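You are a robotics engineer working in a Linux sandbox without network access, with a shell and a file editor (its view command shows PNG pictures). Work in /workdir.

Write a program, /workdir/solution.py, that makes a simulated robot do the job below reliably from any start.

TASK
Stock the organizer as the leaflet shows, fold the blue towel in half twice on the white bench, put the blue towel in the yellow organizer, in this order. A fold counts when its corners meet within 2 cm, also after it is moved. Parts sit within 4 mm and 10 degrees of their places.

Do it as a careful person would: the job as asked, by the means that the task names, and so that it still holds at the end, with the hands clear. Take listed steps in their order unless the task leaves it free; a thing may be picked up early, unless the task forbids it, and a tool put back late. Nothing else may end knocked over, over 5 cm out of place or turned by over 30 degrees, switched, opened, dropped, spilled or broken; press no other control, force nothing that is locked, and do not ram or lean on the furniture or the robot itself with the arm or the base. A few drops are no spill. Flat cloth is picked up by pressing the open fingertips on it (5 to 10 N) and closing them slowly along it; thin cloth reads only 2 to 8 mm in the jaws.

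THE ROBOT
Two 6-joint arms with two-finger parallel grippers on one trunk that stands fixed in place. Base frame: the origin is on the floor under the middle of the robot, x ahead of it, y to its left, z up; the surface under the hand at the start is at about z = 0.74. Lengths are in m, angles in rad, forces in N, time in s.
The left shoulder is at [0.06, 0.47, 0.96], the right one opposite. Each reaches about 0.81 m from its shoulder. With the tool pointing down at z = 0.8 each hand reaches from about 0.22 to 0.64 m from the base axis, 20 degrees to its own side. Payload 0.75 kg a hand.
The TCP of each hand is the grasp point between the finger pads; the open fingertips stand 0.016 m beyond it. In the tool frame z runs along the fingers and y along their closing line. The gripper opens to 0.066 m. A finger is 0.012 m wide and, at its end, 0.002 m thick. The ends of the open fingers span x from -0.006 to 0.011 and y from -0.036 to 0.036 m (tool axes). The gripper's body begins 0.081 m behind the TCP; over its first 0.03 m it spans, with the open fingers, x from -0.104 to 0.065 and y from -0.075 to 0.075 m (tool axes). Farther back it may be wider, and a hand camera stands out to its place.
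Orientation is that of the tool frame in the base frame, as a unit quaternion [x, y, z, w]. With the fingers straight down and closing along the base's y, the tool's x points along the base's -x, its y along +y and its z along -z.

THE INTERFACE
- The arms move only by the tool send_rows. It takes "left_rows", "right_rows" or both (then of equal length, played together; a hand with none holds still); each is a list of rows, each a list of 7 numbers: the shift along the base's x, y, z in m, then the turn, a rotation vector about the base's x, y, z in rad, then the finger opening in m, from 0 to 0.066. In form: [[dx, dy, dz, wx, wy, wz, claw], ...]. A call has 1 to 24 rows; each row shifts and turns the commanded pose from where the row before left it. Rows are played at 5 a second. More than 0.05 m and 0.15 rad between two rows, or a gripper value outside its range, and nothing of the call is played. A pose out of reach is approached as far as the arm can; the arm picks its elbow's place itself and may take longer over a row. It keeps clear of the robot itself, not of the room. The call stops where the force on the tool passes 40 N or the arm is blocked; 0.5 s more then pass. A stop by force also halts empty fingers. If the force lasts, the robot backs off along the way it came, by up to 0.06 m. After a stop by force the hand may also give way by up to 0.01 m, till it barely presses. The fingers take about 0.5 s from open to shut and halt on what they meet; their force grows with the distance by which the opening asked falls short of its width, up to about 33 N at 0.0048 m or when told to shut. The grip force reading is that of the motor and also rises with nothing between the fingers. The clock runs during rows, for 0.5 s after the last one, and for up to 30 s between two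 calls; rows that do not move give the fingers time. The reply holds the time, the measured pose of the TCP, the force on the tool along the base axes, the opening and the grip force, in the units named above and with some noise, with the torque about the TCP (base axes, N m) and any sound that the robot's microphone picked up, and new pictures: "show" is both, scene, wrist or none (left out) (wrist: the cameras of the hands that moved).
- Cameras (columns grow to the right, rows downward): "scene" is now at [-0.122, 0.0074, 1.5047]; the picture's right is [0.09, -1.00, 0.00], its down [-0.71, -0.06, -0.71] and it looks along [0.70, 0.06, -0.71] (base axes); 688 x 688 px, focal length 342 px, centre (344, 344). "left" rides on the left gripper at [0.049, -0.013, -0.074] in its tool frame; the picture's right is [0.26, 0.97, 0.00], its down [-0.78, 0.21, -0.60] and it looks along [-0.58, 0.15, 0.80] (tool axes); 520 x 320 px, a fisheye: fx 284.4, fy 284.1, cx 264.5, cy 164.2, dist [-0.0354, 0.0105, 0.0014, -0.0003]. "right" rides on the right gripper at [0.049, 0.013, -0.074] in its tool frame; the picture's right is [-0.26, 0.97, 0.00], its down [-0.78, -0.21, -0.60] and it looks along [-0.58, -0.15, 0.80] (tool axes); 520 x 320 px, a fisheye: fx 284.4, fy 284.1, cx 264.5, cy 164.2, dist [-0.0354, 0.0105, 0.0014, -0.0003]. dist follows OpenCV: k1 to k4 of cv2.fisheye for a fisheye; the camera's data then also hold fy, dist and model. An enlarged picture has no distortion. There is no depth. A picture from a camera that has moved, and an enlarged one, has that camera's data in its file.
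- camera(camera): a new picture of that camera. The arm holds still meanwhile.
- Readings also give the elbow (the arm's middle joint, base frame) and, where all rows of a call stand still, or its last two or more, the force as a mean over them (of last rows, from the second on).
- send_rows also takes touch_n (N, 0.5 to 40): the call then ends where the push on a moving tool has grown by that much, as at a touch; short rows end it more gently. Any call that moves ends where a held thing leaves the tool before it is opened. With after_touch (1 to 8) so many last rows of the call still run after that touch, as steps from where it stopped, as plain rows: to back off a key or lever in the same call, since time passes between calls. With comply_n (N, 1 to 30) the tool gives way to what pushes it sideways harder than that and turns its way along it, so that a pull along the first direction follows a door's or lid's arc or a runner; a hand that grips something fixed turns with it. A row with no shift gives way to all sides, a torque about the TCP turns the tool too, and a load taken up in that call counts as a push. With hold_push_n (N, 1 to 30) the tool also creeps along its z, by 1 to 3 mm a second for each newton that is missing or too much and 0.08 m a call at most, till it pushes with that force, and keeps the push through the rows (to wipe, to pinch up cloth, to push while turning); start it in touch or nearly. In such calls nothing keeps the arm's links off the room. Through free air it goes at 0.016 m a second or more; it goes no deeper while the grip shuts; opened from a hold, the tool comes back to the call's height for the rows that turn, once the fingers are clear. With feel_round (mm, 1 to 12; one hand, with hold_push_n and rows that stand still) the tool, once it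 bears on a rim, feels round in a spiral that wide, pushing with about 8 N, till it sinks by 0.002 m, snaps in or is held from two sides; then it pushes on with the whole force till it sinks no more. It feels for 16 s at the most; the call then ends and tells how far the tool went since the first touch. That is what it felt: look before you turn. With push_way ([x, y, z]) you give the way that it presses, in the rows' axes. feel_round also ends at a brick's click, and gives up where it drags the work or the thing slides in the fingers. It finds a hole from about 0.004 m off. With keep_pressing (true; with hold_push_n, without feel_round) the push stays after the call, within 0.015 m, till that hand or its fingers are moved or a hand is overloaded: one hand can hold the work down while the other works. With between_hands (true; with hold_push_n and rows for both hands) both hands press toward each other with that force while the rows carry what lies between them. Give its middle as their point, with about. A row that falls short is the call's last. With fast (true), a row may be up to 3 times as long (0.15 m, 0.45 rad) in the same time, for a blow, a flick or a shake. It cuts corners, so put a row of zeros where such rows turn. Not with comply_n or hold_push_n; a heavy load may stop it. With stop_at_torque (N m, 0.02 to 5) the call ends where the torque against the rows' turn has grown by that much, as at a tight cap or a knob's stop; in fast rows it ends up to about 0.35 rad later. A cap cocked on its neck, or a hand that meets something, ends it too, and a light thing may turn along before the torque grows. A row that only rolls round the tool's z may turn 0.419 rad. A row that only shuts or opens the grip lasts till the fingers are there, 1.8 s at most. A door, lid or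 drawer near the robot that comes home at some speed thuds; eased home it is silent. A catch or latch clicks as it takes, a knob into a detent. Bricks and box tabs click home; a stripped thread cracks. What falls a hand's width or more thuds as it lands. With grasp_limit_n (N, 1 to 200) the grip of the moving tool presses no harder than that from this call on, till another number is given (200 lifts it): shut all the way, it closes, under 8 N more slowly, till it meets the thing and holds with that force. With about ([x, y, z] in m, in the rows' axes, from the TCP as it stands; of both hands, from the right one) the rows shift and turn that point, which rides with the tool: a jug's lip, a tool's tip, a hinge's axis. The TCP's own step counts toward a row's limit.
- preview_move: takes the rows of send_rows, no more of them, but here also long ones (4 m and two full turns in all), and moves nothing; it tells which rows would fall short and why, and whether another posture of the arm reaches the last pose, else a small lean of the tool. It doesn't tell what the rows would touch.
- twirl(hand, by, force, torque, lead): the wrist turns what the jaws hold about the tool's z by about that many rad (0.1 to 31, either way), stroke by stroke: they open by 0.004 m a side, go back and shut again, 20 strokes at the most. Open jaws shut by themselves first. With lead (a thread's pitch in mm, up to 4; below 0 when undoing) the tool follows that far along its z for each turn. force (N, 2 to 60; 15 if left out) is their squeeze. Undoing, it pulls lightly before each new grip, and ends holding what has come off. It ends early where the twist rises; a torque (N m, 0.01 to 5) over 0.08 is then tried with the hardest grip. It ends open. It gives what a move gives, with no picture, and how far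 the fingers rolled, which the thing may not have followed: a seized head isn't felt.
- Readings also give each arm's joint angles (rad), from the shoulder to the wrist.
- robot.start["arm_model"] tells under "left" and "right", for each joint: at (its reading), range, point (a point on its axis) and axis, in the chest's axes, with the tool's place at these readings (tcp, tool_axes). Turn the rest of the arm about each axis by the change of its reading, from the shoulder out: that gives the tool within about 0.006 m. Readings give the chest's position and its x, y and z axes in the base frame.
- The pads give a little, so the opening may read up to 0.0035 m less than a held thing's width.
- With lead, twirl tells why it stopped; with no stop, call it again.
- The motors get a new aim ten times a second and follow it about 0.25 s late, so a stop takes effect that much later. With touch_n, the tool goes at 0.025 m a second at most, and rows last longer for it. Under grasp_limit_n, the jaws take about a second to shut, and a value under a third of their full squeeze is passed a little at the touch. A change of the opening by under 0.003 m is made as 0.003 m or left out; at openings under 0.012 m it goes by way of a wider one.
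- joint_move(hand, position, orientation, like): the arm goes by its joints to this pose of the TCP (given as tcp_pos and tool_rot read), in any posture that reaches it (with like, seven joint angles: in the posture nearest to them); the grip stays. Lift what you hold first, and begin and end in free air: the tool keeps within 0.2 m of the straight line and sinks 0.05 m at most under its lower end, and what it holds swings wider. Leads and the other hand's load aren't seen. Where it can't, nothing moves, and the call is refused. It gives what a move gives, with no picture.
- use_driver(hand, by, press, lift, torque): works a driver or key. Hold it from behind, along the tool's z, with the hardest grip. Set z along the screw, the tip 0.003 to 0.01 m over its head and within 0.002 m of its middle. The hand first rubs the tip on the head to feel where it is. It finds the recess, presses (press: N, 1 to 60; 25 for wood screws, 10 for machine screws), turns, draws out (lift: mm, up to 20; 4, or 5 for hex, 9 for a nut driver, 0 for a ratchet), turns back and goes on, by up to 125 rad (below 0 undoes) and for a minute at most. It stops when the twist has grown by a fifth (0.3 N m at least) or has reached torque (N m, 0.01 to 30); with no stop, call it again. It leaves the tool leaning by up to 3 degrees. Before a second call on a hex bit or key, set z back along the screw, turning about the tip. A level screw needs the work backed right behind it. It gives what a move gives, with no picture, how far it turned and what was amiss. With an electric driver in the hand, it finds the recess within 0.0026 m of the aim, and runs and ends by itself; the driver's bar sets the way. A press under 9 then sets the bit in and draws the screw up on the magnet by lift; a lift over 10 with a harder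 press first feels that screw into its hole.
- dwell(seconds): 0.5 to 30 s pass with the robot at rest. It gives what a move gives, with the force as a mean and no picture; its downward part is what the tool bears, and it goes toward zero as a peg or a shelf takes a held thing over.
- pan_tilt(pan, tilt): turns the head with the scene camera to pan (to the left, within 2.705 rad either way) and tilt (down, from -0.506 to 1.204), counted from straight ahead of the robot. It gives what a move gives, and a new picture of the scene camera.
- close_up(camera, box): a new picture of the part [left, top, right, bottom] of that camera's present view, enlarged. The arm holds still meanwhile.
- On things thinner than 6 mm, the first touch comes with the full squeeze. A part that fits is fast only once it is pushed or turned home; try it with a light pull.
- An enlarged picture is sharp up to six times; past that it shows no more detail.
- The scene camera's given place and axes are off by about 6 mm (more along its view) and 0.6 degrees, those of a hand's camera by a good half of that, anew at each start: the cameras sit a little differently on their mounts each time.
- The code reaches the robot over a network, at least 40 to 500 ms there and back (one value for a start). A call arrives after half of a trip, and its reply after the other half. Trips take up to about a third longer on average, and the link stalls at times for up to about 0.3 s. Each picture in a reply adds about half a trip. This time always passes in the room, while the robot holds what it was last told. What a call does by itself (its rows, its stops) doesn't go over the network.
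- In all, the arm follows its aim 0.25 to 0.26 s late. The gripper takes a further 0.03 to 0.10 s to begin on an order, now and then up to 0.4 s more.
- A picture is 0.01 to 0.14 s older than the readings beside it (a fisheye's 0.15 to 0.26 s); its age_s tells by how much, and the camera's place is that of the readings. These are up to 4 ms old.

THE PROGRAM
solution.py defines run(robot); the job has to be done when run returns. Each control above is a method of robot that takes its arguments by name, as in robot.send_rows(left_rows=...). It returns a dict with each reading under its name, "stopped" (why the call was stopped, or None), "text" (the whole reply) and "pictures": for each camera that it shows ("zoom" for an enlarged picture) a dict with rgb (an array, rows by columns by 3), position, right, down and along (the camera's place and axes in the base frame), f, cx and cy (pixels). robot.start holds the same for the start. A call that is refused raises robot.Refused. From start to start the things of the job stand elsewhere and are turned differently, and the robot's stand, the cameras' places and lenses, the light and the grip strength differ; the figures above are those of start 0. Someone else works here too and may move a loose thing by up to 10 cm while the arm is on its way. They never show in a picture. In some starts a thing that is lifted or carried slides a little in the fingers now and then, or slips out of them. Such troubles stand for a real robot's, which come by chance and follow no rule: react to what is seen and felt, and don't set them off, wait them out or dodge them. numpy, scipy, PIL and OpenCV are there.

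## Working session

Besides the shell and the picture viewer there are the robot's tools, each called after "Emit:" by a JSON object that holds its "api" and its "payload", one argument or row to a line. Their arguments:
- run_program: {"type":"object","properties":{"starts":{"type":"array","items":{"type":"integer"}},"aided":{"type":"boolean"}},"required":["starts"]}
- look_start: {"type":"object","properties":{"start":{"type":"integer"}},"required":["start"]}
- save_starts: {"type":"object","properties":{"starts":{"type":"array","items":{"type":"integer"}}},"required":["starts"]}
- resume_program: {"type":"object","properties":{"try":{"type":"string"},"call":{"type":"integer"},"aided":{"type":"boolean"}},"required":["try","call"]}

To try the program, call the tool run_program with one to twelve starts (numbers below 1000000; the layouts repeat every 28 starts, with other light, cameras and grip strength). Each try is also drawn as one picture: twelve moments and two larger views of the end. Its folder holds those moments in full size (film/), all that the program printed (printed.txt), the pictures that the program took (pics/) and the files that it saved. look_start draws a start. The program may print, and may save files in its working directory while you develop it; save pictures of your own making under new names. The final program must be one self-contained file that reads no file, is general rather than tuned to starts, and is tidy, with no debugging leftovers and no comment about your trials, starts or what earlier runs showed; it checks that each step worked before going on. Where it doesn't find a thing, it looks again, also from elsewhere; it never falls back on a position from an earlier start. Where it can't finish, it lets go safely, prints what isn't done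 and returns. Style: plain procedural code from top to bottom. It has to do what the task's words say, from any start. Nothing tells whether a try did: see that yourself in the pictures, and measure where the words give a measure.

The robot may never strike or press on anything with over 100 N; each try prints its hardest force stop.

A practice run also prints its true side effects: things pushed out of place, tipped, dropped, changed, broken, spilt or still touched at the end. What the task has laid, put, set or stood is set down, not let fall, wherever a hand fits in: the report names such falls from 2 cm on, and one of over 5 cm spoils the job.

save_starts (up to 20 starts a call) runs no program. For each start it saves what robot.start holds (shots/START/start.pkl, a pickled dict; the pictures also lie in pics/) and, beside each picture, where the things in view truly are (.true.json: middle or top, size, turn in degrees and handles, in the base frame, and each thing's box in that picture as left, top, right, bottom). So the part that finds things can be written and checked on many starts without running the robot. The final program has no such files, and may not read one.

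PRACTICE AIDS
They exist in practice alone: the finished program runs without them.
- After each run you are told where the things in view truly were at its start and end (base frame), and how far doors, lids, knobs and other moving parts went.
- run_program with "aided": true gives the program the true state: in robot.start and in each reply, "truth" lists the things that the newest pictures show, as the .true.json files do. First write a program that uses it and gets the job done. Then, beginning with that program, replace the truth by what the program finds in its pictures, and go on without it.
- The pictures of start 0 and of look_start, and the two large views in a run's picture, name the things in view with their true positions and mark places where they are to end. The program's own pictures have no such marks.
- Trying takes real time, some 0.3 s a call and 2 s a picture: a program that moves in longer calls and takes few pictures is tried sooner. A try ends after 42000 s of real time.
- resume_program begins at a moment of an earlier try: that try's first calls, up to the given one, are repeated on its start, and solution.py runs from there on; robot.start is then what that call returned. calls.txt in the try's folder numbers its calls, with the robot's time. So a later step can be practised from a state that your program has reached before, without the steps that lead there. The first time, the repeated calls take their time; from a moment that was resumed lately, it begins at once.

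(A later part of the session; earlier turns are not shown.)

```bash
cd /workdir; cat dev/p5_towel.py | head -620
```

```text
# ---------------------------------------------------------------- seeing the towel

CLOTH = BENCH + 0.002
SHORT, LONG = 0.297, 0.333
# Where the towel is, where grips on it have failed, toward which heading its corners lie while it is folded, whether it has
# yet been lifted, which ways it was dragged, and how often it was handled: in all, and since pulls and other tries last helped.
TOWEL = {'middle': np.array([0.5, 0.3]), 'missed': [], 'loose': None, 'fresh': True, 'drags': [], 'steps': 0, 'pulls': 0, 'tries': 0}


def is_blue(rgb):
    colour = cv2.GaussianBlur(rgb.astype(np.float32), (0, 0), 0.7)
    return (colour[..., 2] > 1.25 * colour[..., 0] + 4) & (colour[..., 2] > 1.05 * colour[..., 1])


def area_of(outline):
    return cross(outline, np.roll(outline, -1, 0)).sum() / 2


def centre_of(outline):
    ahead = np.roll(outline, -1, 0)
    return cross(outline, ahead) @ (outline + ahead) / (6 * area_of(outline))


def towel_outline(camera):
    """The outline of the towel on the bench, counterclockwise in steps of 2 mm."""
    grid = level_grid((0.55, 0.2), 0.68, 0.001, CLOTH)[260:-300]
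    blue = is_blue(sample(camera, grid)) & (grid[..., :2] @ TOP['inward'][1] > TOP['edges'][1])
    blue = cv2.morphologyEx(blue.astype(np.uint8), cv2.MORPH_CLOSE, np.ones((3, 3)))
    contours = cv2.findContours(blue, cv2.RETR_EXTERNAL, cv2.CHAIN_APPROX_NONE)[0]
    contour = max(contours, key=cv2.contourArea, default=None)
    if contour is None or cv2.contourArea(contour) < 4000:
        return None
    points = grid[contour[:, 0, 1], contour[:, 0, 0], :2]
    points = (np.roll(points, 1, 0) + points + np.roll(points, -1, 0)) / 3
    if area_of(points) < 0:
        points = points[::-1]
    along = np.r_[0, np.cumsum(norm(np.diff(points, axis=0)))]
    return np.column_stack([np.interp(np.arange(0, along[-1], 0.002), along, points[:, k]) for k in (0, 1)])


def outline_corners(outline):
    """The points of the outline that can be taken between the fingers, with how much each is like a true corner."""
    ahead, behind = np.roll(outline, -14, 0) - outline, np.roll(outline, 14, 0) - outline
    angles = np.arctan2(cross(ahead, behind), (ahead * behind).sum(1)) % (2 * np.pi)
    found = []
    for index in np.argsort(angles):
        if angles[index] > 2.45:
            break
        if any(norm(outline[index] - other['point']) < 0.04 for other in found):
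            continue
        straight = []
        for way in (1, -1):
            side = outline[(index + way * np.arange(2, 160)) % len(outline)]
            lengths = [n for n in range(8, 158, 6) if np.abs(cross(side[:n] - side[0], unit(side[n] - side[0]))).max() < 0.004]
            straight.append(0.002 * max(lengths, default=4))
        square = np.exp(-((angles[index] - np.pi / 2) / 0.6) ** 2)
        found.append({'point': outline[index], 'inward': unit(unit(ahead[index]) + unit(behind[index])),
                      'angle': angles[index], 'straight': straight,
                      'quality': square * (0.4 + 0.3 * sum(min(length / 0.15, 1) for length in straight))})
    return found


def edge_length(pair):
    return norm(pair['left']['point'] - pair['right']['point'])


def frame_of(pair):
    """The ways along the edge between two corners, from right to left, and away from the robot."""
    along = unit(pair['left']['point'] - pair['right']['point'])
    return along, np.array([along[1], -along[0]])


def box_of(outline):
    """The smallest box round an outline: its middle, its long and short side and the long one's heading."""
    middle, (a, b), angle = cv2.minAreaRect(outline.astype(np.float32))
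    return np.array(middle), max(a, b), min(a, b), np.radians(angle) + np.pi / 2 * (b > a)


def fit_sides(outline):
    """Where the outline's four sides meet, counterclockwise from near right, how much of each corner is missing, and how crooked the sides are."""
    middle, _, _, angle = box_of(outline)
    turn = rot_z(wrap(4 * angle) / 4)[:2, :2]
    local = (outline - middle) @ turn
    room, lines, crooked = np.abs(local).max(0) - np.abs(local), [], 0
    for axis, sign in ((0, -1), (1, -1), (0, 1), (1, 1)):
        points = local[(sign * local[:, axis] > 0) & (room[:, axis] < 0.06) & (room[:, 1 - axis] > 0.035)]
        if len(points) < 20:
            return None, np.full(4, np.inf), np.inf
        slope, offset = np.polyfit(points[:, 1 - axis], points[:, axis], 1)
        crooked = max(crooked, np.abs(points[:, axis] - slope * points[:, 1 - axis] - offset).max())
        lines.append(np.r_[np.roll([1, -slope], axis), -offset])
    meets = np.cross(lines, np.roll(lines, -1, 0))
    corners = middle + meets[:, :2] / meets[:, 2:] @ turn.T
    return corners, cKDTree(outline).query(corners)[0], crooked


def side_lengths(corners):
    """The lengths of the near, right, far and left side."""
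    return norm(corners - np.roll(corners, 1, 0))


def look_at_towel(robot):
    """The towel's outline in the scene camera's view."""
    stand_aside(robot)
    middle = at(TOWEL['middle'], CLOTH)
    for half in (0.25, 0.36, 0.6, 0.3):
        camera = scene_zoom(robot, middle, half)
        outline = towel_outline(camera)
        if outline is not None:
            middle = at(centre_of(outline), CLOTH)
            pixels = project(camera, np.column_stack([outline, np.full(len(outline), CLOTH)]))
            if pixels.min() > 4 and (pixels.max(0) < np.subtract(camera['rgb'].shape[1::-1], 5)).all():
                TOWEL['middle'] = middle[:2]
                TOWEL['camera'] = camera  #dev
                learn_offset(outline)  #dev
                return outline
    raise GiveUp('the towel is not to be seen')


def corner_in(camera, corner, within=0.025):
    """Where a camera shows this corner, or None."""
    grid = level_grid(corner['point'], within + 0.007, 0.0005, CLOTH)
    blue = cv2.morphologyEx(is_blue(sample(camera, grid)).astype(np.uint8), cv2.MORPH_OPEN, np.ones((3, 3)))
    shifts = grid[blue > 0, :2] - corner['point']
    if len(shifts) < 200:
        return None
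    depth = shifts @ corner['inward'] + 0.3 * np.abs(cross(shifts, corner['inward']))
    shift = shifts[depth < depth.min() + 0.001].mean(0)
    return corner['point'] + shift if norm(shift) < within else None


def edge_in(camera, point, front, level=CLOTH):
    """How far beyond a point a camera shows the towel's edge that faces this heading. Or None."""
    steps = np.stack(np.meshgrid(np.arange(0.025, -0.025, -0.0005), np.arange(-0.025, 0.025, 0.001)), -1)
    blue = is_blue(sample(camera, on_organizer(steps, level, np.r_[point, front])))
    rows = blue.any(1) & ~blue[:, 0]
    return np.percentile(steps[0, np.argmax(blue[rows], 1), 0], 70) if rows.sum() > 15 else None


def stack_spread(camera, corner, inward, level):
    """How far apart a camera shows the layers at a corner of the folded towel, along its two sides:
    from the steps in the outline, and from the dark lines that edges draw on the layers under them."""
    steps = np.stack(np.meshgrid(*[np.arange(-0.03, 0.07, 0.0005)] * 2, indexing='ij'), -1)
    patch = sample(camera, on_organizer(steps, level, np.r_[corner, inward - np.pi / 4]))
    blue = cv2.morphologyEx(is_blue(patch).astype(np.uint8), cv2.MORPH_CLOSE, np.ones((5, 5)))
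    if blue.mean() < 0.1:
        return np.full(2, np.inf)
    rim = max(cv2.findContours(blue, cv2.RETR_EXTERNAL, cv2.CHAIN_APPROX_NONE)[0], key=cv2.contourArea)[:, 0, ::-1].astype(float)
    rim = sum(np.roll(rim if area_of(rim) > 0 else rim[::-1], shift, 0) for shift in (-1, 0, 1)) / 3
    ahead, behind = unit(np.roll(rim, -7, 0) - rim), unit(np.roll(rim, 7, 0) - rim)
    found = rim[(cross(ahead, behind) > 0) & ((ahead * behind).sum(1) > -0.77) & (rim.max(1) < 190)]
    if not len(found):
        return np.full(2, np.inf)
    grey, inmost = cv2.GaussianBlur(patch.sum(2).astype(np.float32), (0, 0), 0.8), found.max(0)
    for axis, shape in enumerate(((1, 9), (9, 1))):
        dark = cv2.blur(cv2.morphologyEx(grey, cv2.MORPH_BLACKHAT, np.ones(shape)) / grey.clip(1), shape)
        dark = np.moveaxis((dark > 0.08) & (blue > 0), axis, 0)[min(int(found[:, axis].max()) + 16, 190):][:50]
        inmost[1 - axis] = max(inmost[1 - axis], np.median((dark * np.arange(len(blue))).max(1)))
    return 0.0005 * (inmost - found.min(0))


def spread_at(robot, corners, k, level=CLOTH):
    """How far apart the layers lie at one of the four corners, along the side that follows it and the one before it."""
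    inward = bearing(unit(corners[[(k + 1) % 4, k - 1]] - corners[k]).sum(0))
    camera = scene_zoom(robot, at(corners[k] + 0.028 * heading(inward), level), 0.075)
    dump(camera, 'stack'); log('   stack', k, stack_spread(camera, corners[k], inward, level).round(3))
    return stack_spread(camera, corners[k], inward, level)


# ---------------------------------------------------------------- handling cloth

GENTLY = 0.0018    # the opening asked for on several layers, which the full squeeze would press out of the fingers
BODY_RIMS = np.array([np.add(middle, np.multiply(half, (x, y, 1))) for middle, half in BODY for x in (-1, 1)
                      for y in np.linspace(-1, 1, int(half[1] / 0.012) + 1)])


def leaning(hand, point, axes, toward, angles, tip=None):
    """The poses with the fingertips at a point that lean further by these angles toward a heading, and which of them are possible."""
    axes = rot_z(toward) @ rot_y(-angles) @ rot_z(-toward) @ axes
    positions = point - np.einsum('nij,nj->ni', axes, low_tip(axes) if tip is None else tip + 0 * axes[:, 0])
    fine = reaches(hand, positions, axes) & reaches(hand, positions - 0.008 * UP, axes)
    return positions, axes, fine & (sunk(TOP['heights'], BODY_RIMS, positions, axes) < -0.006)


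def reaching(hand, point, yaw, lean=0, pitch=0, toward=None, most=1.2, tip=None):
    """The pose with the fingertips at a point that leans so much, or more or less toward a heading as the reach asks for. Or None."""
    toward = bearing(point - SHOULDER[hand]) if toward is None else toward
    more = np.arange(-max(lean, 0), most, 0.02)
    positions, axes, fine = leaning(hand, point, rot_y(pitch) @ tool(yaw, lean), toward, more, tip)
    best = np.argmin(np.abs(more) + 25 * strain(hand, positions, axes) + 10 * ~fine)
    return (positions[best], axes[best]) if fine.any() else None


def level_tips(hand, point, yaw, lean=0, most=0.8):
    """As reaching, with both fingertips at the same height."""
    outward = heading(yaw) @ (point - SHOULDER[hand])[:2] > 0
    return reaching(hand, point, yaw, lean, 0, yaw if outward else yaw + np.pi, most - lean if outward else min(most, 0.5))


def effort(hand, pose):
    return np.arccos(min(-pose[1][2, 2], 1)) + 15 * strain(hand, *pose)


def rolled(pose, yaw, angle):
    """The pose turned about its fingertips so that the finger to the left of the heading yaw stands higher."""
    axes = rot(angle * at(heading(yaw), 0)) @ pose[1]
    return pose[0] + (pose[1] - axes) @ low_tip(axes), axes


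def tips(hand):
    return point_of(hand, ARM[hand]['tip'])


def holds_cloth(hand):
    return 'tip' in ARM[hand] and ARM[hand]['width'] > max(0.0008, ARM[hand]['grip'] + 0.0002)


def follow_on(robot, paths, **options):
    """Follows the paths to their ends, also where the joints' friction is read as a force or the arms stand in each other's way."""
    count, done = max(map(len, paths.values())), 0
    paths = {hand: [tcp(hand)] + path + path[-1:] * (count - len(path)) for hand, path in paths.items()}
    for _ in range(3):
        reply = follow(robot, {hand: path[done + 1:] for hand, path in paths.items()}, **options)
        if not reply['stopped']:
            if max(norm(path[-1][0] - tcp(hand)[0]) for hand, path in paths.items()) < 0.05:
                break
            part_arms(robot)
        done = min(np.argmin(sum(norm([pose[0] for pose in path] - tcp(hand)[0]) for hand, path in paths.items())), count - 1)
    return reply


def hover(robot, grips, show='wrist'):
    """Brings each hand's open fingertips over the pose of its grip. Returns the hands' cameras."""
    paths = {}
    for hand, grip in grips.items():
        (position, axes), path = grip['pose'], [tcp(hand)]
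        if norm((path[0][0] - position)[:2]) > 0.05:
            path += line(hand, path[-1], (at(position, 0.89) - 0.03 * axes[:, 2] * [1, 1, 0], axes), 0.048)
        paths[hand] = path[1:] + line(hand, path[-1], (position + 0.035 * UP, axes), 0.048)
        ARM[hand]['grip'] = grip['opening']
    if not show:
        return follow_on(robot, paths)
    pictures = follow_on(robot, {hand: path + path[-1:] * 3 for hand, path in paths.items()}, show=show)['pictures']
    return {hand: hand_camera(pictures[hand], hand, ARM[hand]['read'], ARM[hand]['error']) if hand in pictures
            else hand_view(robot, hand) for hand in grips}


def press_down(robot, grips, within=None):
    """Sets the fingertips down from just over their poses, making up for where the joints' friction leaves them."""
    poses = {hand: grip['pose'] for hand, grip in grips.items()}
    follow(robot, {hand: line(hand, tcp(hand), (position + (0.005 if within else 0.01) * UP, axes), 0.02)
                   for hand, (position, axes) in poses.items()})
    for hand, (position, axes) in poses.items() if within else ():
        log('    over', mm(tcp(hand)[0] - position))
        aim(robot, hand, low_tip(axes), position + axes @ low_tip(axes), within)
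        log('    aimed', mm(tcp(hand)[0] + tcp(hand)[1] @ low_tip(axes) - position - axes @ low_tip(axes)))
    depths = {hand: np.interp(norm(tcp(hand)[0] - SHOULDER[hand]), [0.35, 0.55], [0.004, 0.007]) for hand in grips}
    if within:
        follow(robot, {hand: [(at(tcp(hand)[0], position[2] - depths[hand] / 2), tcp(hand)[1])] for hand, (position, _) in poses.items()})
    else:
        follow(robot, {hand: line(hand, tcp(hand), (position - at(0.5 * (tcp(hand)[0] - position), depths[hand]), axes), 0.007)
                       for hand, (position, axes) in poses.items()})
    for hand, grip in grips.items():
        ARM[hand].update(tip=low_tip(grip['pose'][1]), yaw=grip['yaw'], lean=grip.get('lean', 0), pitch=0, inner=grip.get('inner', 0))
    log('    down', *[(mm(tips(hand) - p - a @ low_tip(a)), mm(turn_between(a, tcp(hand)[1]))) for hand, (p, a) in poses.items()])


def bear_down(robot, grips, push):
    """Builds up the push under the fingertips and makes up for how the soft arms bend under it, so that both fingers bear alike."""
    for turns, ahead in enumerate((push, 0, 0, 0, 0)):
        commands, slants = {}, []
        for hand, grip in grips.items():
            position, axes = tcp(hand)
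            outward = at(unit((position - SHOULDER[hand])[:2]), 0)
            slants.append(axes[2, 1] - grip['pose'][1][2, 1])
            turn = 0.002 * ahead * np.cross(UP, outward) + 1.3 * slants[-1] * np.cross(UP, axes[:, 1])
            commands[hand] = [(-0.0008 * share * ahead * outward, rot(share * turn) @ DOWN) for share in (0, 0.3, 0.6, 1, 1)]
< truncated lines 280-345 >
            break
    for hand in grips:
        ARM[hand]['slack'][1], ARM[hand]['grip'] = 1, shut
    raise_tips(robot, grips, 0.008)


def gather_twofold(robot, hand, grip, push):
    """Pinches up both layers, once more if the fingers close too far. Tells whether they hold enough."""
    for again in (False, True):
        if again:
            hold_still(robot, hand, [0.012, 0.038])
        gather(robot, {hand: grip}, push, GENTLY)
        log('   seed', hand, gathers(), [ARM[hand]['width'] for hand in ARM])
        if ARM[hand]['width'] > GENTLY + 0.001:
            return True
    return False


def clear_of_other(hand, pose):
    return all(hands_gap(pose, tcp(other)) > 0.015 for other in ARM if other != hand and holds_cloth(other))


def grip_yaw(hand, corner, turn, across=False):
    """The yaw for taking a corner that is then turned by so much, closing along its middle line or across it. Or None."""
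    point, options = at(corner['point'] + (0.024 if across else 0.008) * corner['inward'], CLOTH), []
    outward = bearing(point - SHOULDER[hand])
    for skew in (0, 0.25, -0.25) + (0.5, -0.5) * across:
        for half in (0, np.pi):
            yaw = outward + wrap(bearing(corner['inward']) + np.pi / 2 * (not across) + skew + half - outward)
            pose = level_tips(hand, point, yaw, most=0.8 if across else 0.5)
            twist = max(abs(yaw - outward), abs(yaw + turn - outward))
            if pose is not None and twist < 2.6 and clear_of_other(hand, pose):
                options.append((effort(hand, pose) + abs(skew) + 0.1 * twist, yaw))
    return min(options, default=(0, None))[1]


def can_take(hand, corner, turn):
    free = room_at(corner['point']) > 0.01 and organizer_gap(corner['point']) > 0.035
    return ((free or beyond_tray(corner['point'] + 0.03 * corner['inward']) < -0.025)
            and any(grip_yaw(hand, corner, turn, across) is not None for across in (False, True)))


def nip(robot, hand, corner, turn):
    """Takes a corner by its tip, with one finger on the cloth and the other pressed on the bench just outside it."""
    corner, yaw = dict(corner), grip_yaw(hand, corner, turn)
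    if yaw is None:
        return False
    side = np.sign(heading(yaw + np.pi / 2) @ corner['inward'])
    for bite in (0.026, 0.03):
        middle = bite * corner['inward'] - (bite + 0.01) / 2 * side * heading(yaw + np.pi / 2)
        pose = level_tips(hand, at(corner['point'] + middle, CLOTH), yaw, most=0.56)
        grip = {'pose': pose, 'yaw': yaw, 'opening': bite + 0.01, 'drift': (0, 0)}
        seen = None if pose is None else corner_in(hover(robot, {hand: grip})[hand], corner)
        if seen is None:
            log('   nip: not seen', hand, pose is None)
            break
        log('   nip', hand, 'seen', mm(seen - corner['point']), 'effort %.2f' % effort(hand, pose), nearest_true(at(seen, CLOTH)))
        grip['pose'] = rolled((pose[0] + at(seen - corner['point'], 0), pose[1]), yaw, 0.05 * side)
        grip['inner'] = side
        if close_on_cloth(robot, {hand: grip}, step=0.013):
            return True
        corner['point'] = seen
    return False


def pinch(robot, hand, corner, turn, inset=0.026, opening=OPEN):
    """Takes a corner with a finger on either side of it."""
    yaw = grip_yaw(hand, corner, turn, across=True)
    pose = None if yaw is None else level_tips(hand, at(corner['point'] + inset * corner['inward'], CLOTH), yaw)
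    if pose is None:
        return False
    log('   pinch', hand, 'effort %.2f' % effort(hand, pose), nearest_true(at(corner['point'], CLOTH)))
    grip = {'pose': pose, 'yaw': yaw, 'opening': opening, 'drift': (0, 0)}
    seen = corner_in(hover(robot, {hand: grip})[hand], corner)
    if seen is not None:
        grip['pose'] = pose[0] + at(seen - corner['point'], 0), pose[1]
    return close_on_cloth(robot, {hand: grip}, step=0.01)


def take_corner(robot, hand, corner, turn):
    if nip(robot, hand, corner, turn) or pinch(robot, hand, corner, turn) or pinch(robot, hand, corner, turn, 0.036):
        return True
    TOWEL['missed'].append(corner['point'])
    return False


def take_top_corner(robot, hand, corner, turn):
    """Takes only the uppermost layer at a corner, if it can."""
    return pinch(robot, hand, corner, turn, 0.03, 0.04) or take_corner(robot, hand, corner, turn)


def cloth_path(hand, points):
    """The poses that bring the holding fingertips to these points (x, y, z, yaw, lean, pitch), as far as they reach."""
    path = [tcp(hand)]
    for point in np.array(points):
        outward = bearing(point[:3] - SHOULDER[hand])
        pose = reaching(hand, point[:3], np.clip(point[3], outward - 2.6, outward + 2.6), *point[4:], tip=ARM[hand]['tip'])
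        if pose is None: log('    OUT OF REACH', hand, point)  #dev
        path.append(pose or path[-1])
    return path[1:]


def lead_cloth(robot, ways, step=0.03):
    """Leads the held cloth through each hand's points (x, y, z, yaw and maybe lean and pitch). Tells whether all of them still hold it."""
    starts = {hand: [*tips(hand), ARM[hand]['yaw'], ARM[hand]['lean'], ARM[hand]['pitch']] for hand in ways}
    ways = {hand: np.array([starts[hand]] + [[*point, *starts[hand][len(point):]] for point in way]) for hand, way in ways.items()}
    lengths = np.max([norm(np.diff(way, axis=0) * [1, 1, 1, 0.2, 0.2, 0.2]) for way in ways.values()], axis=0)
    along = np.r_[0, np.cumsum(lengths + 1e-6)]
    shares, paths = np.linspace(0, along[-1], int(along[-1] / step) + 2)[1:], {}
    for hand, way in ways.items():
        paths[hand] = cloth_path(hand, np.column_stack([np.interp(shares, along, column) for column in way.T]))
        ARM[hand]['yaw'], ARM[hand]['lean'], ARM[hand]['pitch'] = way[-1, 3:]
    follow_on(robot, paths)
    return all(map(holds_cloth, ways))


def smooth_out(robot, hands):
    """Sets the held corners down where they are and lets go, stroking those that are held by their tips outward."""
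    for _ in range(2):
        if max(abs(tips(hand)[2] - CLOTH - 0.004) for hand in hands) > 0.003:
            lead_cloth(robot, {hand: [[*tips(hand)[:2], CLOTH + 0.004, ARM[hand]['yaw']]] for hand in hands}, 0.012)
    send(robot, {hand: [ARM[hand]['read']] * 2 for hand in hands}, {hand: [0.012 if ARM[hand]['inner'] else 0.05] for hand in hands})
    ends = {hand: tips(hand)[:2] - 0.019 * ARM[hand]['inner'] * heading(ARM[hand]['yaw'] + np.pi / 2) for hand in hands if ARM[hand]['inner']}
    if ends:
        lead_cloth(robot, {hand: [[*end, CLOTH + z, ARM[hand]['yaw']] for z in (0.003, -0.003)] for hand, end in ends.items()}, 0.007)
    leave_cloth(robot, hands)


def shove(robot, point, end, turn, level=CLOTH):
    """Presses the open fingertips on the towel and slides and turns it with them. Tells whether a hand reaches."""
    shares = np.linspace(0, 1, int(max(norm(end - point) / 0.02, abs(turn) / 0.1)) + 2)

    def path(hand, yaw, shares):
        return [level_tips(hand, at(point + share * (end - point), level), yaw + share * turn) for share in shares]

    options = []
    for hand in ARM:
        for yaw in bearing((point + end) / 2 - SHOULDER[hand][:2]) - turn / 2 + np.linspace(-1.2, 1.2, 9):
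            poses = path(hand, yaw, np.linspace(0, 1, 7))
            if all(pose is not None for pose in poses):
                options.append((max(effort(hand, pose) for pose in poses), hand, yaw))
    if not options:
        return False
    _, hand, yaw = min(options)
    poses = [pose for pose in path(hand, yaw, shares) if pose is not None]
    grips = {hand: {'pose': (poses[0][0] + 0.002 * UP, poses[0][1]), 'yaw': yaw, 'opening': OPEN}}
    hover(robot, grips)
    press_down(robot, grips)
    lower = min(tips(hand)[2] - level - 0.002, 0.01) * UP
    follow(robot, {hand: [(position + lower, axes) for position, axes in poses[:1] + poses]}, hold_push_n=14, push_way=[0, 0, -1])
    log('   shoved', hand, mm(tcp(hand)[0] - poses[-1][0]), mm(turn_between(poses[-1][1], tcp(hand)[1])), ARM[hand]['force'])
    leave_cloth(robot, [hand])
    TOWEL['middle'] = end
    return True


def hands_gap(left, right):
    points = gripper_points(0.03)[::3]
    return cKDTree(left[0] + points @ left[1].T).query(right[0] + points @ right[1].T)[0].min()


def wheel(robot, middle, axis, half, place, turn):
    """Presses a hand on each end of the towel, so far from its middle along the heading axis,
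    and slides and turns it with both, keeping it taut. Tells whether they reach."""
    def path(hand, yaw, count):
        return [reaching(hand, at(middle + share * (place - middle) + SIDE[hand] * (half + min(0.03 * share, 0.007)) * heading(axis + share * turn),
                                  CLOTH), yaw + share * turn, most=0.9) for share in np.linspace(0, 1, count)]

    options = {hand: [(yaw, path(hand, yaw, 6)) for yaw in axis + np.arange(-4, 4) * np.pi / 4] for hand in ARM}
    options = {hand: [(yaw, poses) for yaw, poses in found if None not in poses and abs(yaw_of(hand, poses[-1]) - yaw_of(hand, poses[0]) - turn) < 1]
               for hand, found in options.items()}
    choices = [(min(min(map(hands_gap, left, right)), 0.06) - 0.01 * max(effort('left', pose) for pose in left)
                - 0.01 * max(effort('right', pose) for pose in right) - 0.002 * (abs(yaw_of('left', left[0])) + abs(yaw_of('right', right[0]) - 1)), a, b)
               for a, left in options['left'] for b, right in options['right'] if min(map(hands_gap, left, right)) > 0.025]
    if not choices:
        return False
    yaws = dict(zip(ARM, max(choices)[1:]))
    paths = {hand: path(hand, yaw, int(max(norm(place - middle) / 0.02, abs(turn) / 0.1)) + 4) for hand, yaw in yaws.items()}
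    log('   wheel', max(choices), axis, turn)
    grips = {hand: {'pose': (poses[0][0] + 0.002 * UP, poses[0][1]), 'yaw': yaws[hand], 'opening': 0} for hand, poses in paths.items()}
    hover(robot, grips, None)
    press_down(robot, grips)
    follow(robot, {hand: [(position + min(tips(hand)[2] - CLOTH - 0.002, 0.01) * UP, axes) for position, axes in poses[:1] * 2 + poses]
                   for hand, poses in paths.items()}, hold_push_n=8, push_way=[0, 0, -1])
    log('   wheeled', *[(mm(tcp(hand)[0] - paths[hand][-1][0]), ARM[hand]['force']) for hand in ARM])
    leave_cloth(robot, list(ARM))
    TOWEL['middle'] = place
    return True


# ---------------------------------------------------------------- pulling the towel open

def room_at(points):
    """How far points are inside the free part of the bench."""
    return np.min([bench_margin(points), organizer_gap(points), leaflet_gap(points)], axis=0)


def worth_trying(outline):
    """The outline's corners other than the ends of a fold, those counting less where a grip has failed."""
    return [dict(corner, quality=corner['quality'] * 0.2 ** sum(norm(corner['point'] - point) < 0.03 for point in TOWEL['missed']))
            for corner in outline_corners(outline) if TOWEL['loose'] is None or corner['inward'] @ heading(TOWEL['loose']) < -0.4]


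def within_reach(hand, points):
    return (0.2 < norm(points - SHOULDER[hand][:2])) & (norm(points - SHOULDER[hand][:2]) < 0.655)


def trail(body, way, lengths):
    """A flat thing is dragged by a point, its middle lying at body from there. Returns its turn and its travel."""
    arm = 1.2 * norm(body)
    before = wrap(bearing(-body) - way)
    after = 2 * np.arctan(np.tan(before / 2) * np.exp(-lengths / arm))
    return after - before, lengths + arm * np.log(np.cos(before / 2) ** 2 / np.cos(after / 2) ** 2)


def possible_drags(hand, hull, centre, corner):
    """For each drag by this corner that the room allows: its end, the towel's turn and the towel's travel."""
    point, lengths, drags = corner['point'], np.arange(0.04, 0.5, 0.025), []
    least = min(room_at(hull).min() - 0.02, 0.0)
    for way in bearing(point - centre) + np.radians(np.arange(-90, 91, 10)):
        turns, travels = trail(centre - point, way, lengths)
        ends = point + lengths[:, None] * heading(way)
        hulls = ends[:, None] + (hull - point) @ np.swapaxes(rot_z(turns), 1, 2)[:, :2, :2]
        fine = (room_at(hulls).min(1) > least) & (room_at(ends) > 0.035) & within_reach(hand, ends) & (organizer_gap(ends) > 0.055)
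        for k in range(np.argmin(np.r_[fine, False])):
            drags.append({'hand': hand, 'corner': corner, 'end': ends[k], 'turn': turns[k], 'travel': travels[k],
                          'way': way, 'hull': hulls[k], 'body': centre - point})
    return drags


def carried(drag, points):
    return drag['end'] + (points - drag['corner']['point']) @ rot_z(drag['turn'])[:2, :2].T


def plan_drag(outline):
    """The drag that pulls out the most cloth or brings a corner to the right hand, also counting the next one. Or None."""
    hull = cv2.approxPolyDP(cv2.convexHull(outline.astype(np.float32)), 0.006, True)[:, 0].astype(float)
    centre, corners = centre_of(outline), worth_trying(outline)
    for corner in corners:
        out = unit(corner['point'] - centre)
        corner['short'] = max(np.hypot(SHORT, LONG) - np.ptp(hull @ out), 0)
        corner['fresh'] = 1 / (1 + 3 * sum(weight * max(out @ way, 0) ** 4 for way, weight in TOWEL['drags']))

    def gain(drag):
        corner, right = drag['corner'], SHOULDER['right'][:2]
        spread = min(drag['travel'], 1.6 * corner['short'] + 0.02, 0.28)
        handed = ramp(norm(drag['end'] - right), 0.68, 0.6) - ramp(norm(corner['point'] - right), 0.68, 0.6)
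        return corner['quality'] * corner['fresh'] * (spread + 0.25 * max(handed, 0)) * (1 - 0.25 * abs(drag['turn']))

    best = (0, None)
    for corner in corners:
        hand = next((hand for hand in ARM if can_take(hand, corner, 0)), None)
        drags = sorted(possible_drags(hand, hull, centre, corner) if hand else [], key=lambda drag: -gain(drag))
        for drag in drags[:6] + drags[6::12]:
            later = [0]
            for other in corners:
                moved = dict(other, point=carried(drag, other['point']))
                if other is not corner and other['quality'] > 0.25 and within_reach('left', moved['point']) and room_at(moved['point']) > 0.01:
                    later += map(gain, possible_drags('left', drag['hull'], carried(drag, centre), moved))
            score = gain(drag) + 0.3 * max(later) + 0.1 * min(room_at(drag['hull']).min(), 0)
            if score > best[0]:
                best = (score, drag)
    return best[1]


def drag_towel(robot, drag):
    """Drags the towel low over the bench by a corner, which pulls out what is tucked under."""
    hand, corner = drag['hand'], drag['corner']
    if not take_corner(robot, hand, corner, drag['turn']):
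        return
    start, way = tips(hand)[:2], []
    length = norm(drag['end'] - start)
    for gone in np.linspace(0, length, 8)[1:]:
        way.append([*(start + gone * unit(drag['end'] - start)), CLOTH + min(0.014, 0.004 + 0.2 * (length - gone)),
                    ARM[hand]['yaw'] + trail(drag['body'], drag['way'], gone)[0]])
```

```bash
cd /workdir; sed -n 278,348p dev/p5_towel.py
```

```text
            turn = 0.002 * ahead * np.cross(UP, outward) + 1.3 * slants[-1] * np.cross(UP, axes[:, 1])
            commands[hand] = [(-0.0008 * share * ahead * outward, rot(share * turn) @ DOWN) for share in (0, 0.3, 0.6, 1, 1)]
        log('    bear', *[(mm(tips(hand) - grip['pose'][0] - grip['pose'][1] @ ARM[hand]['tip']), mm(slant), int(ARM[hand]['force'][2])) for slant, (hand, grip) in zip(slants, grips.items())])
        if turns > 1 and np.abs(slants).max() < 0.004:
            break
        send(robot, commands, {hand: [ARM[hand]['grip']] * 4 for hand in grips}, hold_push_n=push, push_way=[0, 0, -1])


def rub(robot, goals, push, step=0.007):
    """Moves each hand's fingers slowly to an opening while their tips press and drift by a shift."""
    start = {hand: ARM[hand]['grip'] for hand in goals}
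    shares = np.linspace(0, 1, int(max(abs(opening - start[hand]) for hand, (opening, _) in goals.items()) / step) + 2)
    for _ in range(3):
        shares = np.r_[shares[0], shares[0], shares, 1]
        reply = send(robot, {hand: [(share * at(drift, 0), DOWN) for share in shares] for hand, (_, drift) in goals.items()},
                     {hand: start[hand] + (opening - start[hand]) * shares[1:] for hand, (opening, _) in goals.items()},
                     hold_push_n=push, push_way=[0, 0, -1])
        if not reply['stopped']:
            break
        done = min((ARM[hand]['width'] - start[hand]) / (opening - start[hand]) for hand, (opening, _) in goals.items())
        shares = np.unique(np.r_[shares[shares > done], 1])
    for hand, (opening, _) in goals.items():
        ARM[hand]['slack'][1], ARM[hand]['grip'] = 1, opening
    log('    rubbed', *[(mm(tips(hand)), ARM[hand]['width']) for hand in goals])


def raise_tips(robot, hands, height):
    follow_on(robot, {hand: line(hand, tcp(hand), (tcp(hand)[0] + (BENCH + height - tips(hand)[2]) * UP, tcp(hand)[1]), 0.012)
                      for hand in hands})


def leave_cloth(robot, hands):
    """Raises the hands, which open wide once they are off the cloth."""
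    level = max(tips(hand)[2] for hand in hands) - BENCH
    if min(ARM[hand]['grip'] for hand in hands) < 0.045:
        raise_tips(robot, hands, level + 0.012)
        send(robot, {hand: [ARM[hand]['read']] * 2 for hand in hands}, {hand: [0.05] for hand in hands})
    raise_tips(robot, hands, level + 0.05)
    for hand in hands:
        del ARM[hand]['tip']


def let_go(robot, hands, opening=0.03):
    send(robot, {hand: [ARM[hand]['read']] * 3 for hand in hands}, {hand: [0.012, opening] for hand in hands})
    leave_cloth(robot, hands)


def close_on_cloth(robot, grips, push=7, step=0.007, shut=0):
    """Presses the open fingertips down and closes them slowly. Tells whether all of them hold cloth, and else lets go."""
    press_down(robot, grips)
    rub(robot, {hand: (shut, grip['drift']) for hand, grip in grips.items()}, push, step)
    raise_tips(robot, grips, 0.014)
    log('    closed', *[(hand, ARM[hand]['width'], nearest_true(tips(hand))) for hand in grips])
    if all(ARM[hand]['width'] > shut + 0.0008 for hand in grips):
        return True
    let_go(robot, list(grips))
    return False


def gather(robot, grips, push, shut=0):
    """Pinches up a ridge midway between each hand's fingertips. Shut in one go, they take a lower layer too."""
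    press_down(robot, grips, 0.001)
    bear_down(robot, grips, push)
    for _ in range(3):
        t0 = TRUTH['time']  #dev
        reply = send(robot, {hand: [ARM[hand]['read']] * 2 for hand in grips}, {hand: [shut] for hand in grips})
        log('    shut %.1f' % (TRUTH['time'] - t0), *[(mm(tips(hand) - grip['pose'][0] - grip['pose'][1] @ ARM[hand]['tip']), ARM[hand]['width'], int(ARM[hand]['force'][2])) for hand, grip in grips.items()])
        if not reply['stopped']:
            break
    for hand in grips:
        ARM[hand]['slack'][1], ARM[hand]['grip'] = 1, shut
```

```bash
cd /workdir; sed -n 620,910p dev/p5_towel.py
```

```text
                    ARM[hand]['yaw'] + trail(drag['body'], drag['way'], gone)[0]])
    lead_cloth(robot, {hand: way})
    smooth_out(robot, [hand])
    TOWEL.update(middle=carried(drag, corner['point'] + drag['body']), missed=[],
                 drags=[(rot_z(drag['turn'])[:2, :2] @ way, 0.6 * weight) for way, weight in TOWEL['drags'] + [(-unit(drag['body']), 1.6)]])


# ---------------------------------------------------------------- spreading the towel

def turn_for(pair):
    return wrap(np.pi / 2 - bearing(pair['left']['point'] - pair['right']['point']))


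def best_pair(outline):
    """The two corners, one for each hand, that most likely are the ends of one edge. Returns that likelihood too."""
    corners, best = worth_trying(outline), (0, None)
    for pair in ({'right': right, 'left': left} for right in corners for left in corners if left is not right):
        edge, turn = bearing(pair['left']['point'] - pair['right']['point']), turn_for(pair)
        angles = np.array([wrap(edge - bearing(pair['right']['inward'])), wrap(bearing(pair['left']['inward']) - edge - np.pi)])
        square = np.exp(-np.sum(((angles * np.sign(angles.sum()) - np.pi / 4) / 0.55) ** 2))
        score = (np.sqrt(pair['left']['quality'] * pair['right']['quality']) * (0.25 + 0.75 * square) * (1 - 0.1 * abs(turn))
                 * np.interp(edge_length(pair), [0.18, 0.27, 0.305, 0.32, 0.34, 0.36], [0, 1, 1, 0.8, 0.8, 0])
                 * np.prod([ramp(norm(pair[hand]['point'] - SHOULDER[hand][:2]), 0.95, 0.58) for hand in ARM]))
        if score > best[0] and abs(turn) < 1.9 and all(can_take(hand, pair[hand], turn) for hand in ARM):
            best = (score, pair)
    return best


def corner_again(robot, corner):
    """The corner as it lies now that the towel may have been shifted."""
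    outline = towel_outline(scene_zoom(robot, at(corner['point'], CLOTH), 0.25))
    alike = [other for other in (outline_corners(outline) if outline is not None else [])
             if other['inward'] @ corner['inward'] > 0.7 and norm(other['point'] - corner['point']) < 0.07]
    return min(alike, key=lambda other: norm(other['point'] - corner['point']), default=corner)


def take_anywhere(robot, outline, take):
    """Takes the towel with one hand, by its best corner if one can be reached."""
    corners = sorted(worth_trying(outline), key=lambda corner: -corner['quality'])
    for hand in ARM:
        for corner in corners:
            if corner['quality'] > 0.1 and can_take(hand, corner, 0):
                return take(robot, hand, corner, 0)
    inside = outline[::10] + 0.03 * unit(centre_of(outline) - outline[::10])
    for hand in ARM:
        for point in inside[np.argsort(-room_at(inside))]:
            yaw = bearing(point - SHOULDER[hand][:2])
            pose = level_tips(hand, at(point, CLOTH + 0.003), yaw)
            if (pose is not None and (room_at(point) > 0.02 or beyond_tray(point) < -0.04)
                    and all(norm(point - missed) > 0.03 for missed in TOWEL['missed'])):
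                grips = {hand: {'pose': pose, 'yaw': yaw, 'opening': OPEN, 'drift': (0, 0)}}
                hover(robot, grips)
                TOWEL['missed'].append(point)
                return close_on_cloth(robot, grips, step=0.013)
    if not TOWEL['missed']:
        raise GiveUp('the towel lies out of reach')
    TOWEL['missed'].clear()


def other_hand(hand):
    return 'left' if hand == 'right' else 'right'


def take_end(robot, hand, way, beyond=0):
    """Takes the corner of the towel that lies farthest along a way, looking only so far beyond the other hand, which holds on.
    Returns where the towel ends, or None if that is too near the other hand."""
    def turn(corner):
        return turn_for({hand: corner, other_hand(hand): held})

    outline, held = look_at_towel(robot), {'point': tips(other_hand(hand))[:2]}
    end = outline[np.argmax(outline @ way - (norm(outline - held['point']) < beyond))]
    snap('end', [(end + 0.05 * way, end)])
    if (end - held['point']) @ way < 0.03 or norm(end - held['point']) < 0.14:
        return None
    corners = [corner for corner in outline_corners(outline) if (end - corner['point']) @ way < 0.04
               and norm(corner['point'] - held['point']) > 0.14 and can_take(hand, corner, turn(corner))]
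    if corners:
        best = max(corners, key=lambda corner: corner['point'] @ way + 0.04 * corner['quality'])
        take_corner(robot, hand, best, turn(best))
    return end


def fold_corner():
    """Where the towel's near right corner is to lie for folding."""
    x = max(TOP['edges'][0] + 0.04, 0.3)
    return np.array([x, max(organizer_corners()[:, 1].max() + 0.04, np.interp(x, [0.3, 0.4], [0.01, -0.04]))])


def hang_out(robot, hand, x, y):
    """Lifts the towel by one hand till it hangs free over a place, which leaves a true corner lowest,
    and lays that end out toward the other hand. Tells whether the hand still holds it."""
    start, yaw = tips(hand), ARM[hand]['yaw']
    end = -0.5 * SIDE[hand] + np.clip(yaw + 0.5 * SIDE[hand], -1.2, 1.2)
    ARM[hand].update(lean=0, pitch=0)
    stand_aside(robot)
    lead_cloth(robot, {hand: [[*start[:2], max(start[2], BENCH + 0.12), yaw], [x, max(start[1], y - 0.1), BENCH + 0.35, end],
                              [x, y, BENCH + 0.46, end]]}, 0.04)
    note(robot.dwell(seconds=1))
    TOWEL['middle'] = np.array([x + 0.05, y + 0.12 * SIDE[hand]])
    stations = ((0.045, 0.39), (0.18, 0.24), (0.34, 0.08) if hand == 'left' else (0.21, 0.2))
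    return lead_cloth(robot, {hand: [[x, y + SIDE[hand] * out, BENCH + z, end] for out, z in stations]})


def take_lowest(robot, hand):
    """Takes the corner that hangs lowest from the other hand. Tells whether it did."""
    place, shift = fold_corner() + [0.06, 0.08 + 0.04 * SIDE[hand]], np.zeros(2)
    for _ in range(3):
        held = hang_out(robot, other_hand(hand), *(place + shift))
        end = take_end(robot, hand, heading(SIDE[hand] * np.pi / 2)) if held else None
        if end is None or holds_cloth(hand) or norm(end - place - shift) > 0.22:
            break
        shift = np.clip(shift + place - end, [-0.05, -0.09], 0.04)
    return holds_cloth(hand)


def span():
    return norm(tips('left') - tips('right'))


def lead_edge(robot, stations, width, y, step=0.03, twists=None):
    """Carries the edge held by both hands through stations (x, z over the bench), square to the robot, so wide and about y.
    On the way, a hand named in twists turns by so much more and comes to lean so much."""
    edge = tips('left') - tips('right')
    start = np.r_[(tips('left') + tips('right')) / 2, norm(edge[:2]), wrap(bearing(edge) - np.pi / 2)]
    goals = np.array([[x, y, BENCH + z, width, 0] for x, z in stations])
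    states, ways = np.vstack([np.linspace(start, goals[0], 7), goals[1:]]), {}
    gone = np.cumsum(norm(np.diff(states[:, :3], axis=0)) + 1e-6)
    for hand, arm in ARM.items():
        twist, lean = (twists or {}).get(hand, (0, arm['lean']))
        ways[hand] = [[*(state[:2] + SIDE[hand] * state[3] / 2 * heading(state[4] + np.pi / 2)), state[2],
                       arm['yaw'] + state[4] - start[4] + share * twist, arm['lean'] + share * (lean - arm['lean'])]
                      for state, share in zip(states[1:], gone / gone[-1])]
    return lead_cloth(robot, ways, step)


def hanging_twists(hands):
    """For those of the hands that hold a corner by its tip: the twist and lean that set it as it would hang by itself.
    So the edge between the hands doesn't flop over."""
    edge, twists = bearing(tips('left') - tips('right')), {}
    for hand in hands:
        inward = SIDE[hand] * np.cos(ARM[hand]['yaw'] - edge) < 0
        if ARM[hand]['inner'] and (inward or hand == 'left'):
            twists[hand] = wrap(2 * (edge - ARM[hand]['yaw'])) / 2, 0.6 if inward else -0.6
    return twists


def hang_taut(robot, widest, twists):
    """Lifts the towel by both hands and parts them till it holds them back. Tells whether they still hold it."""
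    def part(step):
        before = span()
        lead_cloth(robot, {'left': [[*(tips('left') + [0, step, 0]), ARM['left']['yaw']]]}, 0.008)
        log('     part', mm(span()), mm(span() - before))
        return span() - before

    (near, right), width, gains = fold_corner(), np.clip(span() - 0.01, 0.2, 0.29), [0.015]
    level = max(BENCH + 0.08, *(tips(hand)[2] for hand in ARM))
    if (lead_cloth(robot, {hand: [[*tips(hand)[:2], level, ARM[hand]['yaw']]] for hand in ARM})
            and lead_edge(robot, [(near, 0.33)], width, right + 0.012 + width / 2, 0.04, twists)):
        while span() < widest and np.mean(gains[-2:]) > 0.0122:
            gains.append(part(0.015))
        part(-0.006)
    log('   taut', mm(span()), [ARM[hand]['width'] for hand in ARM], *[nearest_true(tips(hand)) for hand in ARM])
    log('   twists', ''.join(h[0] + '-+'[t[1] > 0] for h, t in twists.items()) or '.', [round(float(ARM[h]['yaw']), 1) for h in ARM])
    wide(robot, 'taut')
    return all(map(holds_cloth, ARM))


def near_edge(y):
    return (TOP['edges'][0] - TOP['inward'][0, 1] * y) / TOP['inward'][0, 0]


def gap_in_front():
    """Whether cloth can hang down between the robot and the bench."""
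    return near_edge(0.15) > 0.228


def lay_over_edge(robot, hang, width, y, beyond, pitch=0, twists=None):
    """Lowers the end of what hangs so long from the hands in front of the bench, if there is a gap, and draws it onto the bench
    till the hands are so far beyond its edge. So it comes to lie smooth, with nothing tucked under. With the left fingers
    pitched back, the layers between them bend less and stay even. Tells whether both hands still hold it."""
    edge = max(near_edge(y), 0.25)
    x, rest = (max(edge - 0.055, 0.215), hang - 0.06) if gap_in_front() else (0.24, hang + 0.01)
    end = min(edge + beyond, 0.045 + np.sqrt(0.73 ** 2 - (y - width / 2 + 0.47) ** 2))
    lead_edge(robot, [(x + 0.04, max(hang + 0.005, rest)), (x - 0.005, max(hang + 0.005, rest))], width, y)
    if pitch:
        lead_cloth(robot, {'left': [[*tips('left'), ARM['left']['yaw'], ARM['left']['lean'], pitch]]})
    note(robot.dwell(seconds=0.6))
    lead_edge(robot, [(x, rest)], width, y, 0.02)
    TOWEL['middle'], run_out = np.array([end - hang / 2, y]), rest if gap_in_front() else max(rest, end - edge - 0.04)
    return lead_edge(robot, [(edge + 0.25 * rest, 0.82 * rest), (min(edge + 0.68 * run_out, end - 0.06), 0.45 * rest + 0.01),
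                             (min(edge + run_out, end - 0.04), 0.035), (end - 0.025, 0.016), (end, 0.01)], width, y, 0.025, twists)


def lay_corners(robot, hands):
    """Lets go of the far corners of the towel."""
    for hand in hands:
        ARM[hand]['inner'] = abs(ARM[hand]['inner']) * np.sign(heading(ARM[hand]['yaw'] + np.pi / 2) @ [-1, -SIDE[hand]])
    smooth_out(robot, hands)


def holders(robot):
    """The hands that hold the towel. One that has lost it opens and rises."""
    for hand in ARM:
        if 'tip' in ARM[hand] and not holds_cloth(hand):
            let_go(robot, [hand])
    return list(filter(holds_cloth, ARM))


def set_towel_down(robot):
    """Sets the towel down well within the bench, if a hand holds it."""
    hands = holders(robot)
    if hands:
        lead_cloth(robot, {hand: [[*(fold_corner() + [0.16, 0.2 + 0.14 * SIDE[hand]]), BENCH + 0.02, ARM[hand]['yaw'], 0]] for hand in hands})
        smooth_out(robot, hands)


def laid_size(robot):
    """How broad the towel lies near its free end, and how long between the hands."""
    outline = look_at_towel(robot)
    across = outline[np.abs(outline[:, 0] - outline[:, 0].min() - 0.09) < 0.002, 1]
    along = outline[np.abs(outline[:, 1] - (tips('left') + tips('right'))[1] / 2) < 0.03, 0]
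    snap('laid %.0f' % (1e3 * np.ptp(across) if len(across) else 0))
    return [np.ptp(points) if len(points) else 0 for points in (across, along)]


def lay_by_edge(robot, newly):
    """Lays the towel out by the edge between the hands, of which those named have newly taken hold. Returns its size as it lies."""
    twists = hanging_twists(newly)
    if hang_taut(robot, 0.312, twists):
        lying = {hand: (0.7 * SIDE[hand], 0) for hand in twists}
        if lay_over_edge(robot, LONG - 0.01, span(), fold_corner()[1] + 0.012 + span() / 2, LONG + 0.012, twists=lying):
            return laid_size(robot)
    return 0, 0


def lay_by_diagonal(robot):
    """Lays the towel out as a triangle, if the hands hold opposite corners. Tells whether it did."""
    return (hang_taut(robot, 0.38, {}) and span() > 0.328
            and lay_over_edge(robot, 0.25, span(), fold_corner()[1] + 0.012 + span() / 2, 0.29))


def take_next_corner(robot):
    """Changes the left hand over to the corner that comes nearest on the right."""
    lay_corners(robot, ['left'])
    take_end(robot, 'left', heading(-2.5), 0.14)


def spread_towel(robot):
    """Goes from any hold on the towel to the two corners of a short edge, and lays it out with them far from the robot.
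    Held by one point, its lowest corner is the opposite one. Laid out by these two or by a long edge, the corner
    that comes nearest on the right shares a short edge with that in the right hand."""
    newly, opposite, turned = list(ARM), False, False
    for _ in range(10):
        hands = holders(robot)
        if not hands:
            return
        TOWEL.update(loose=None, missed=[], drags=[], fresh=False)
        if len(hands) == 1:
            newly, opposite = [other_hand(hands[0])], True
            if not take_lowest(robot, newly[0]):
                break
        elif opposite:
            if lay_by_diagonal(robot):
                take_next_corner(robot)
            elif len(holders(robot)) == 2:
                let_go(robot, [other_hand(newly[0])], 0.05)
            newly, opposite = ['left'], False
        else:
            breadth, length = lay_by_edge(robot, newly)
            if min(breadth, length) > 0.228:
                if turned or (length < 0.255 if breadth > 0.318 else min(breadth, length) > 0.28):
                    return lay_corners(robot, list(ARM))
                take_next_corner(robot)
                newly, turned = ['left'], True
            elif len(newly) == 2 and span() > 0.3:
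                opposite = True
            elif len(holders(robot)) == 2:
                lay_corners(robot, ['right'])
    set_towel_down(robot)


def pull_clear(robot, outline):
    """Draws a towel that hangs over the bench's near edge or lies close to the organizer into the free. Tells whether it did."""
    middle, gap = centre_of(outline), organizer_gap(outline).min()
    aside, hanging = 0.06 - max(gap, 0.01) if gap < 0.035 else 0, np.sum(outline[:, 0] < TOP['edges'][0] + 0.012) > 12
    ahead = min(room_at(outline[outline[:, 0] > middle[0]] + [0.07, aside]).min() + 0.06, 0.07, LONG + 0.035 - np.ptp(outline[:, 0]))
    way = np.array([ahead * (ahead > 0.02 and hanging), aside])
    return way.any() and any(shove(robot, place, place + way, 0) for place in (middle + 0.08 * unit(way), middle))
```

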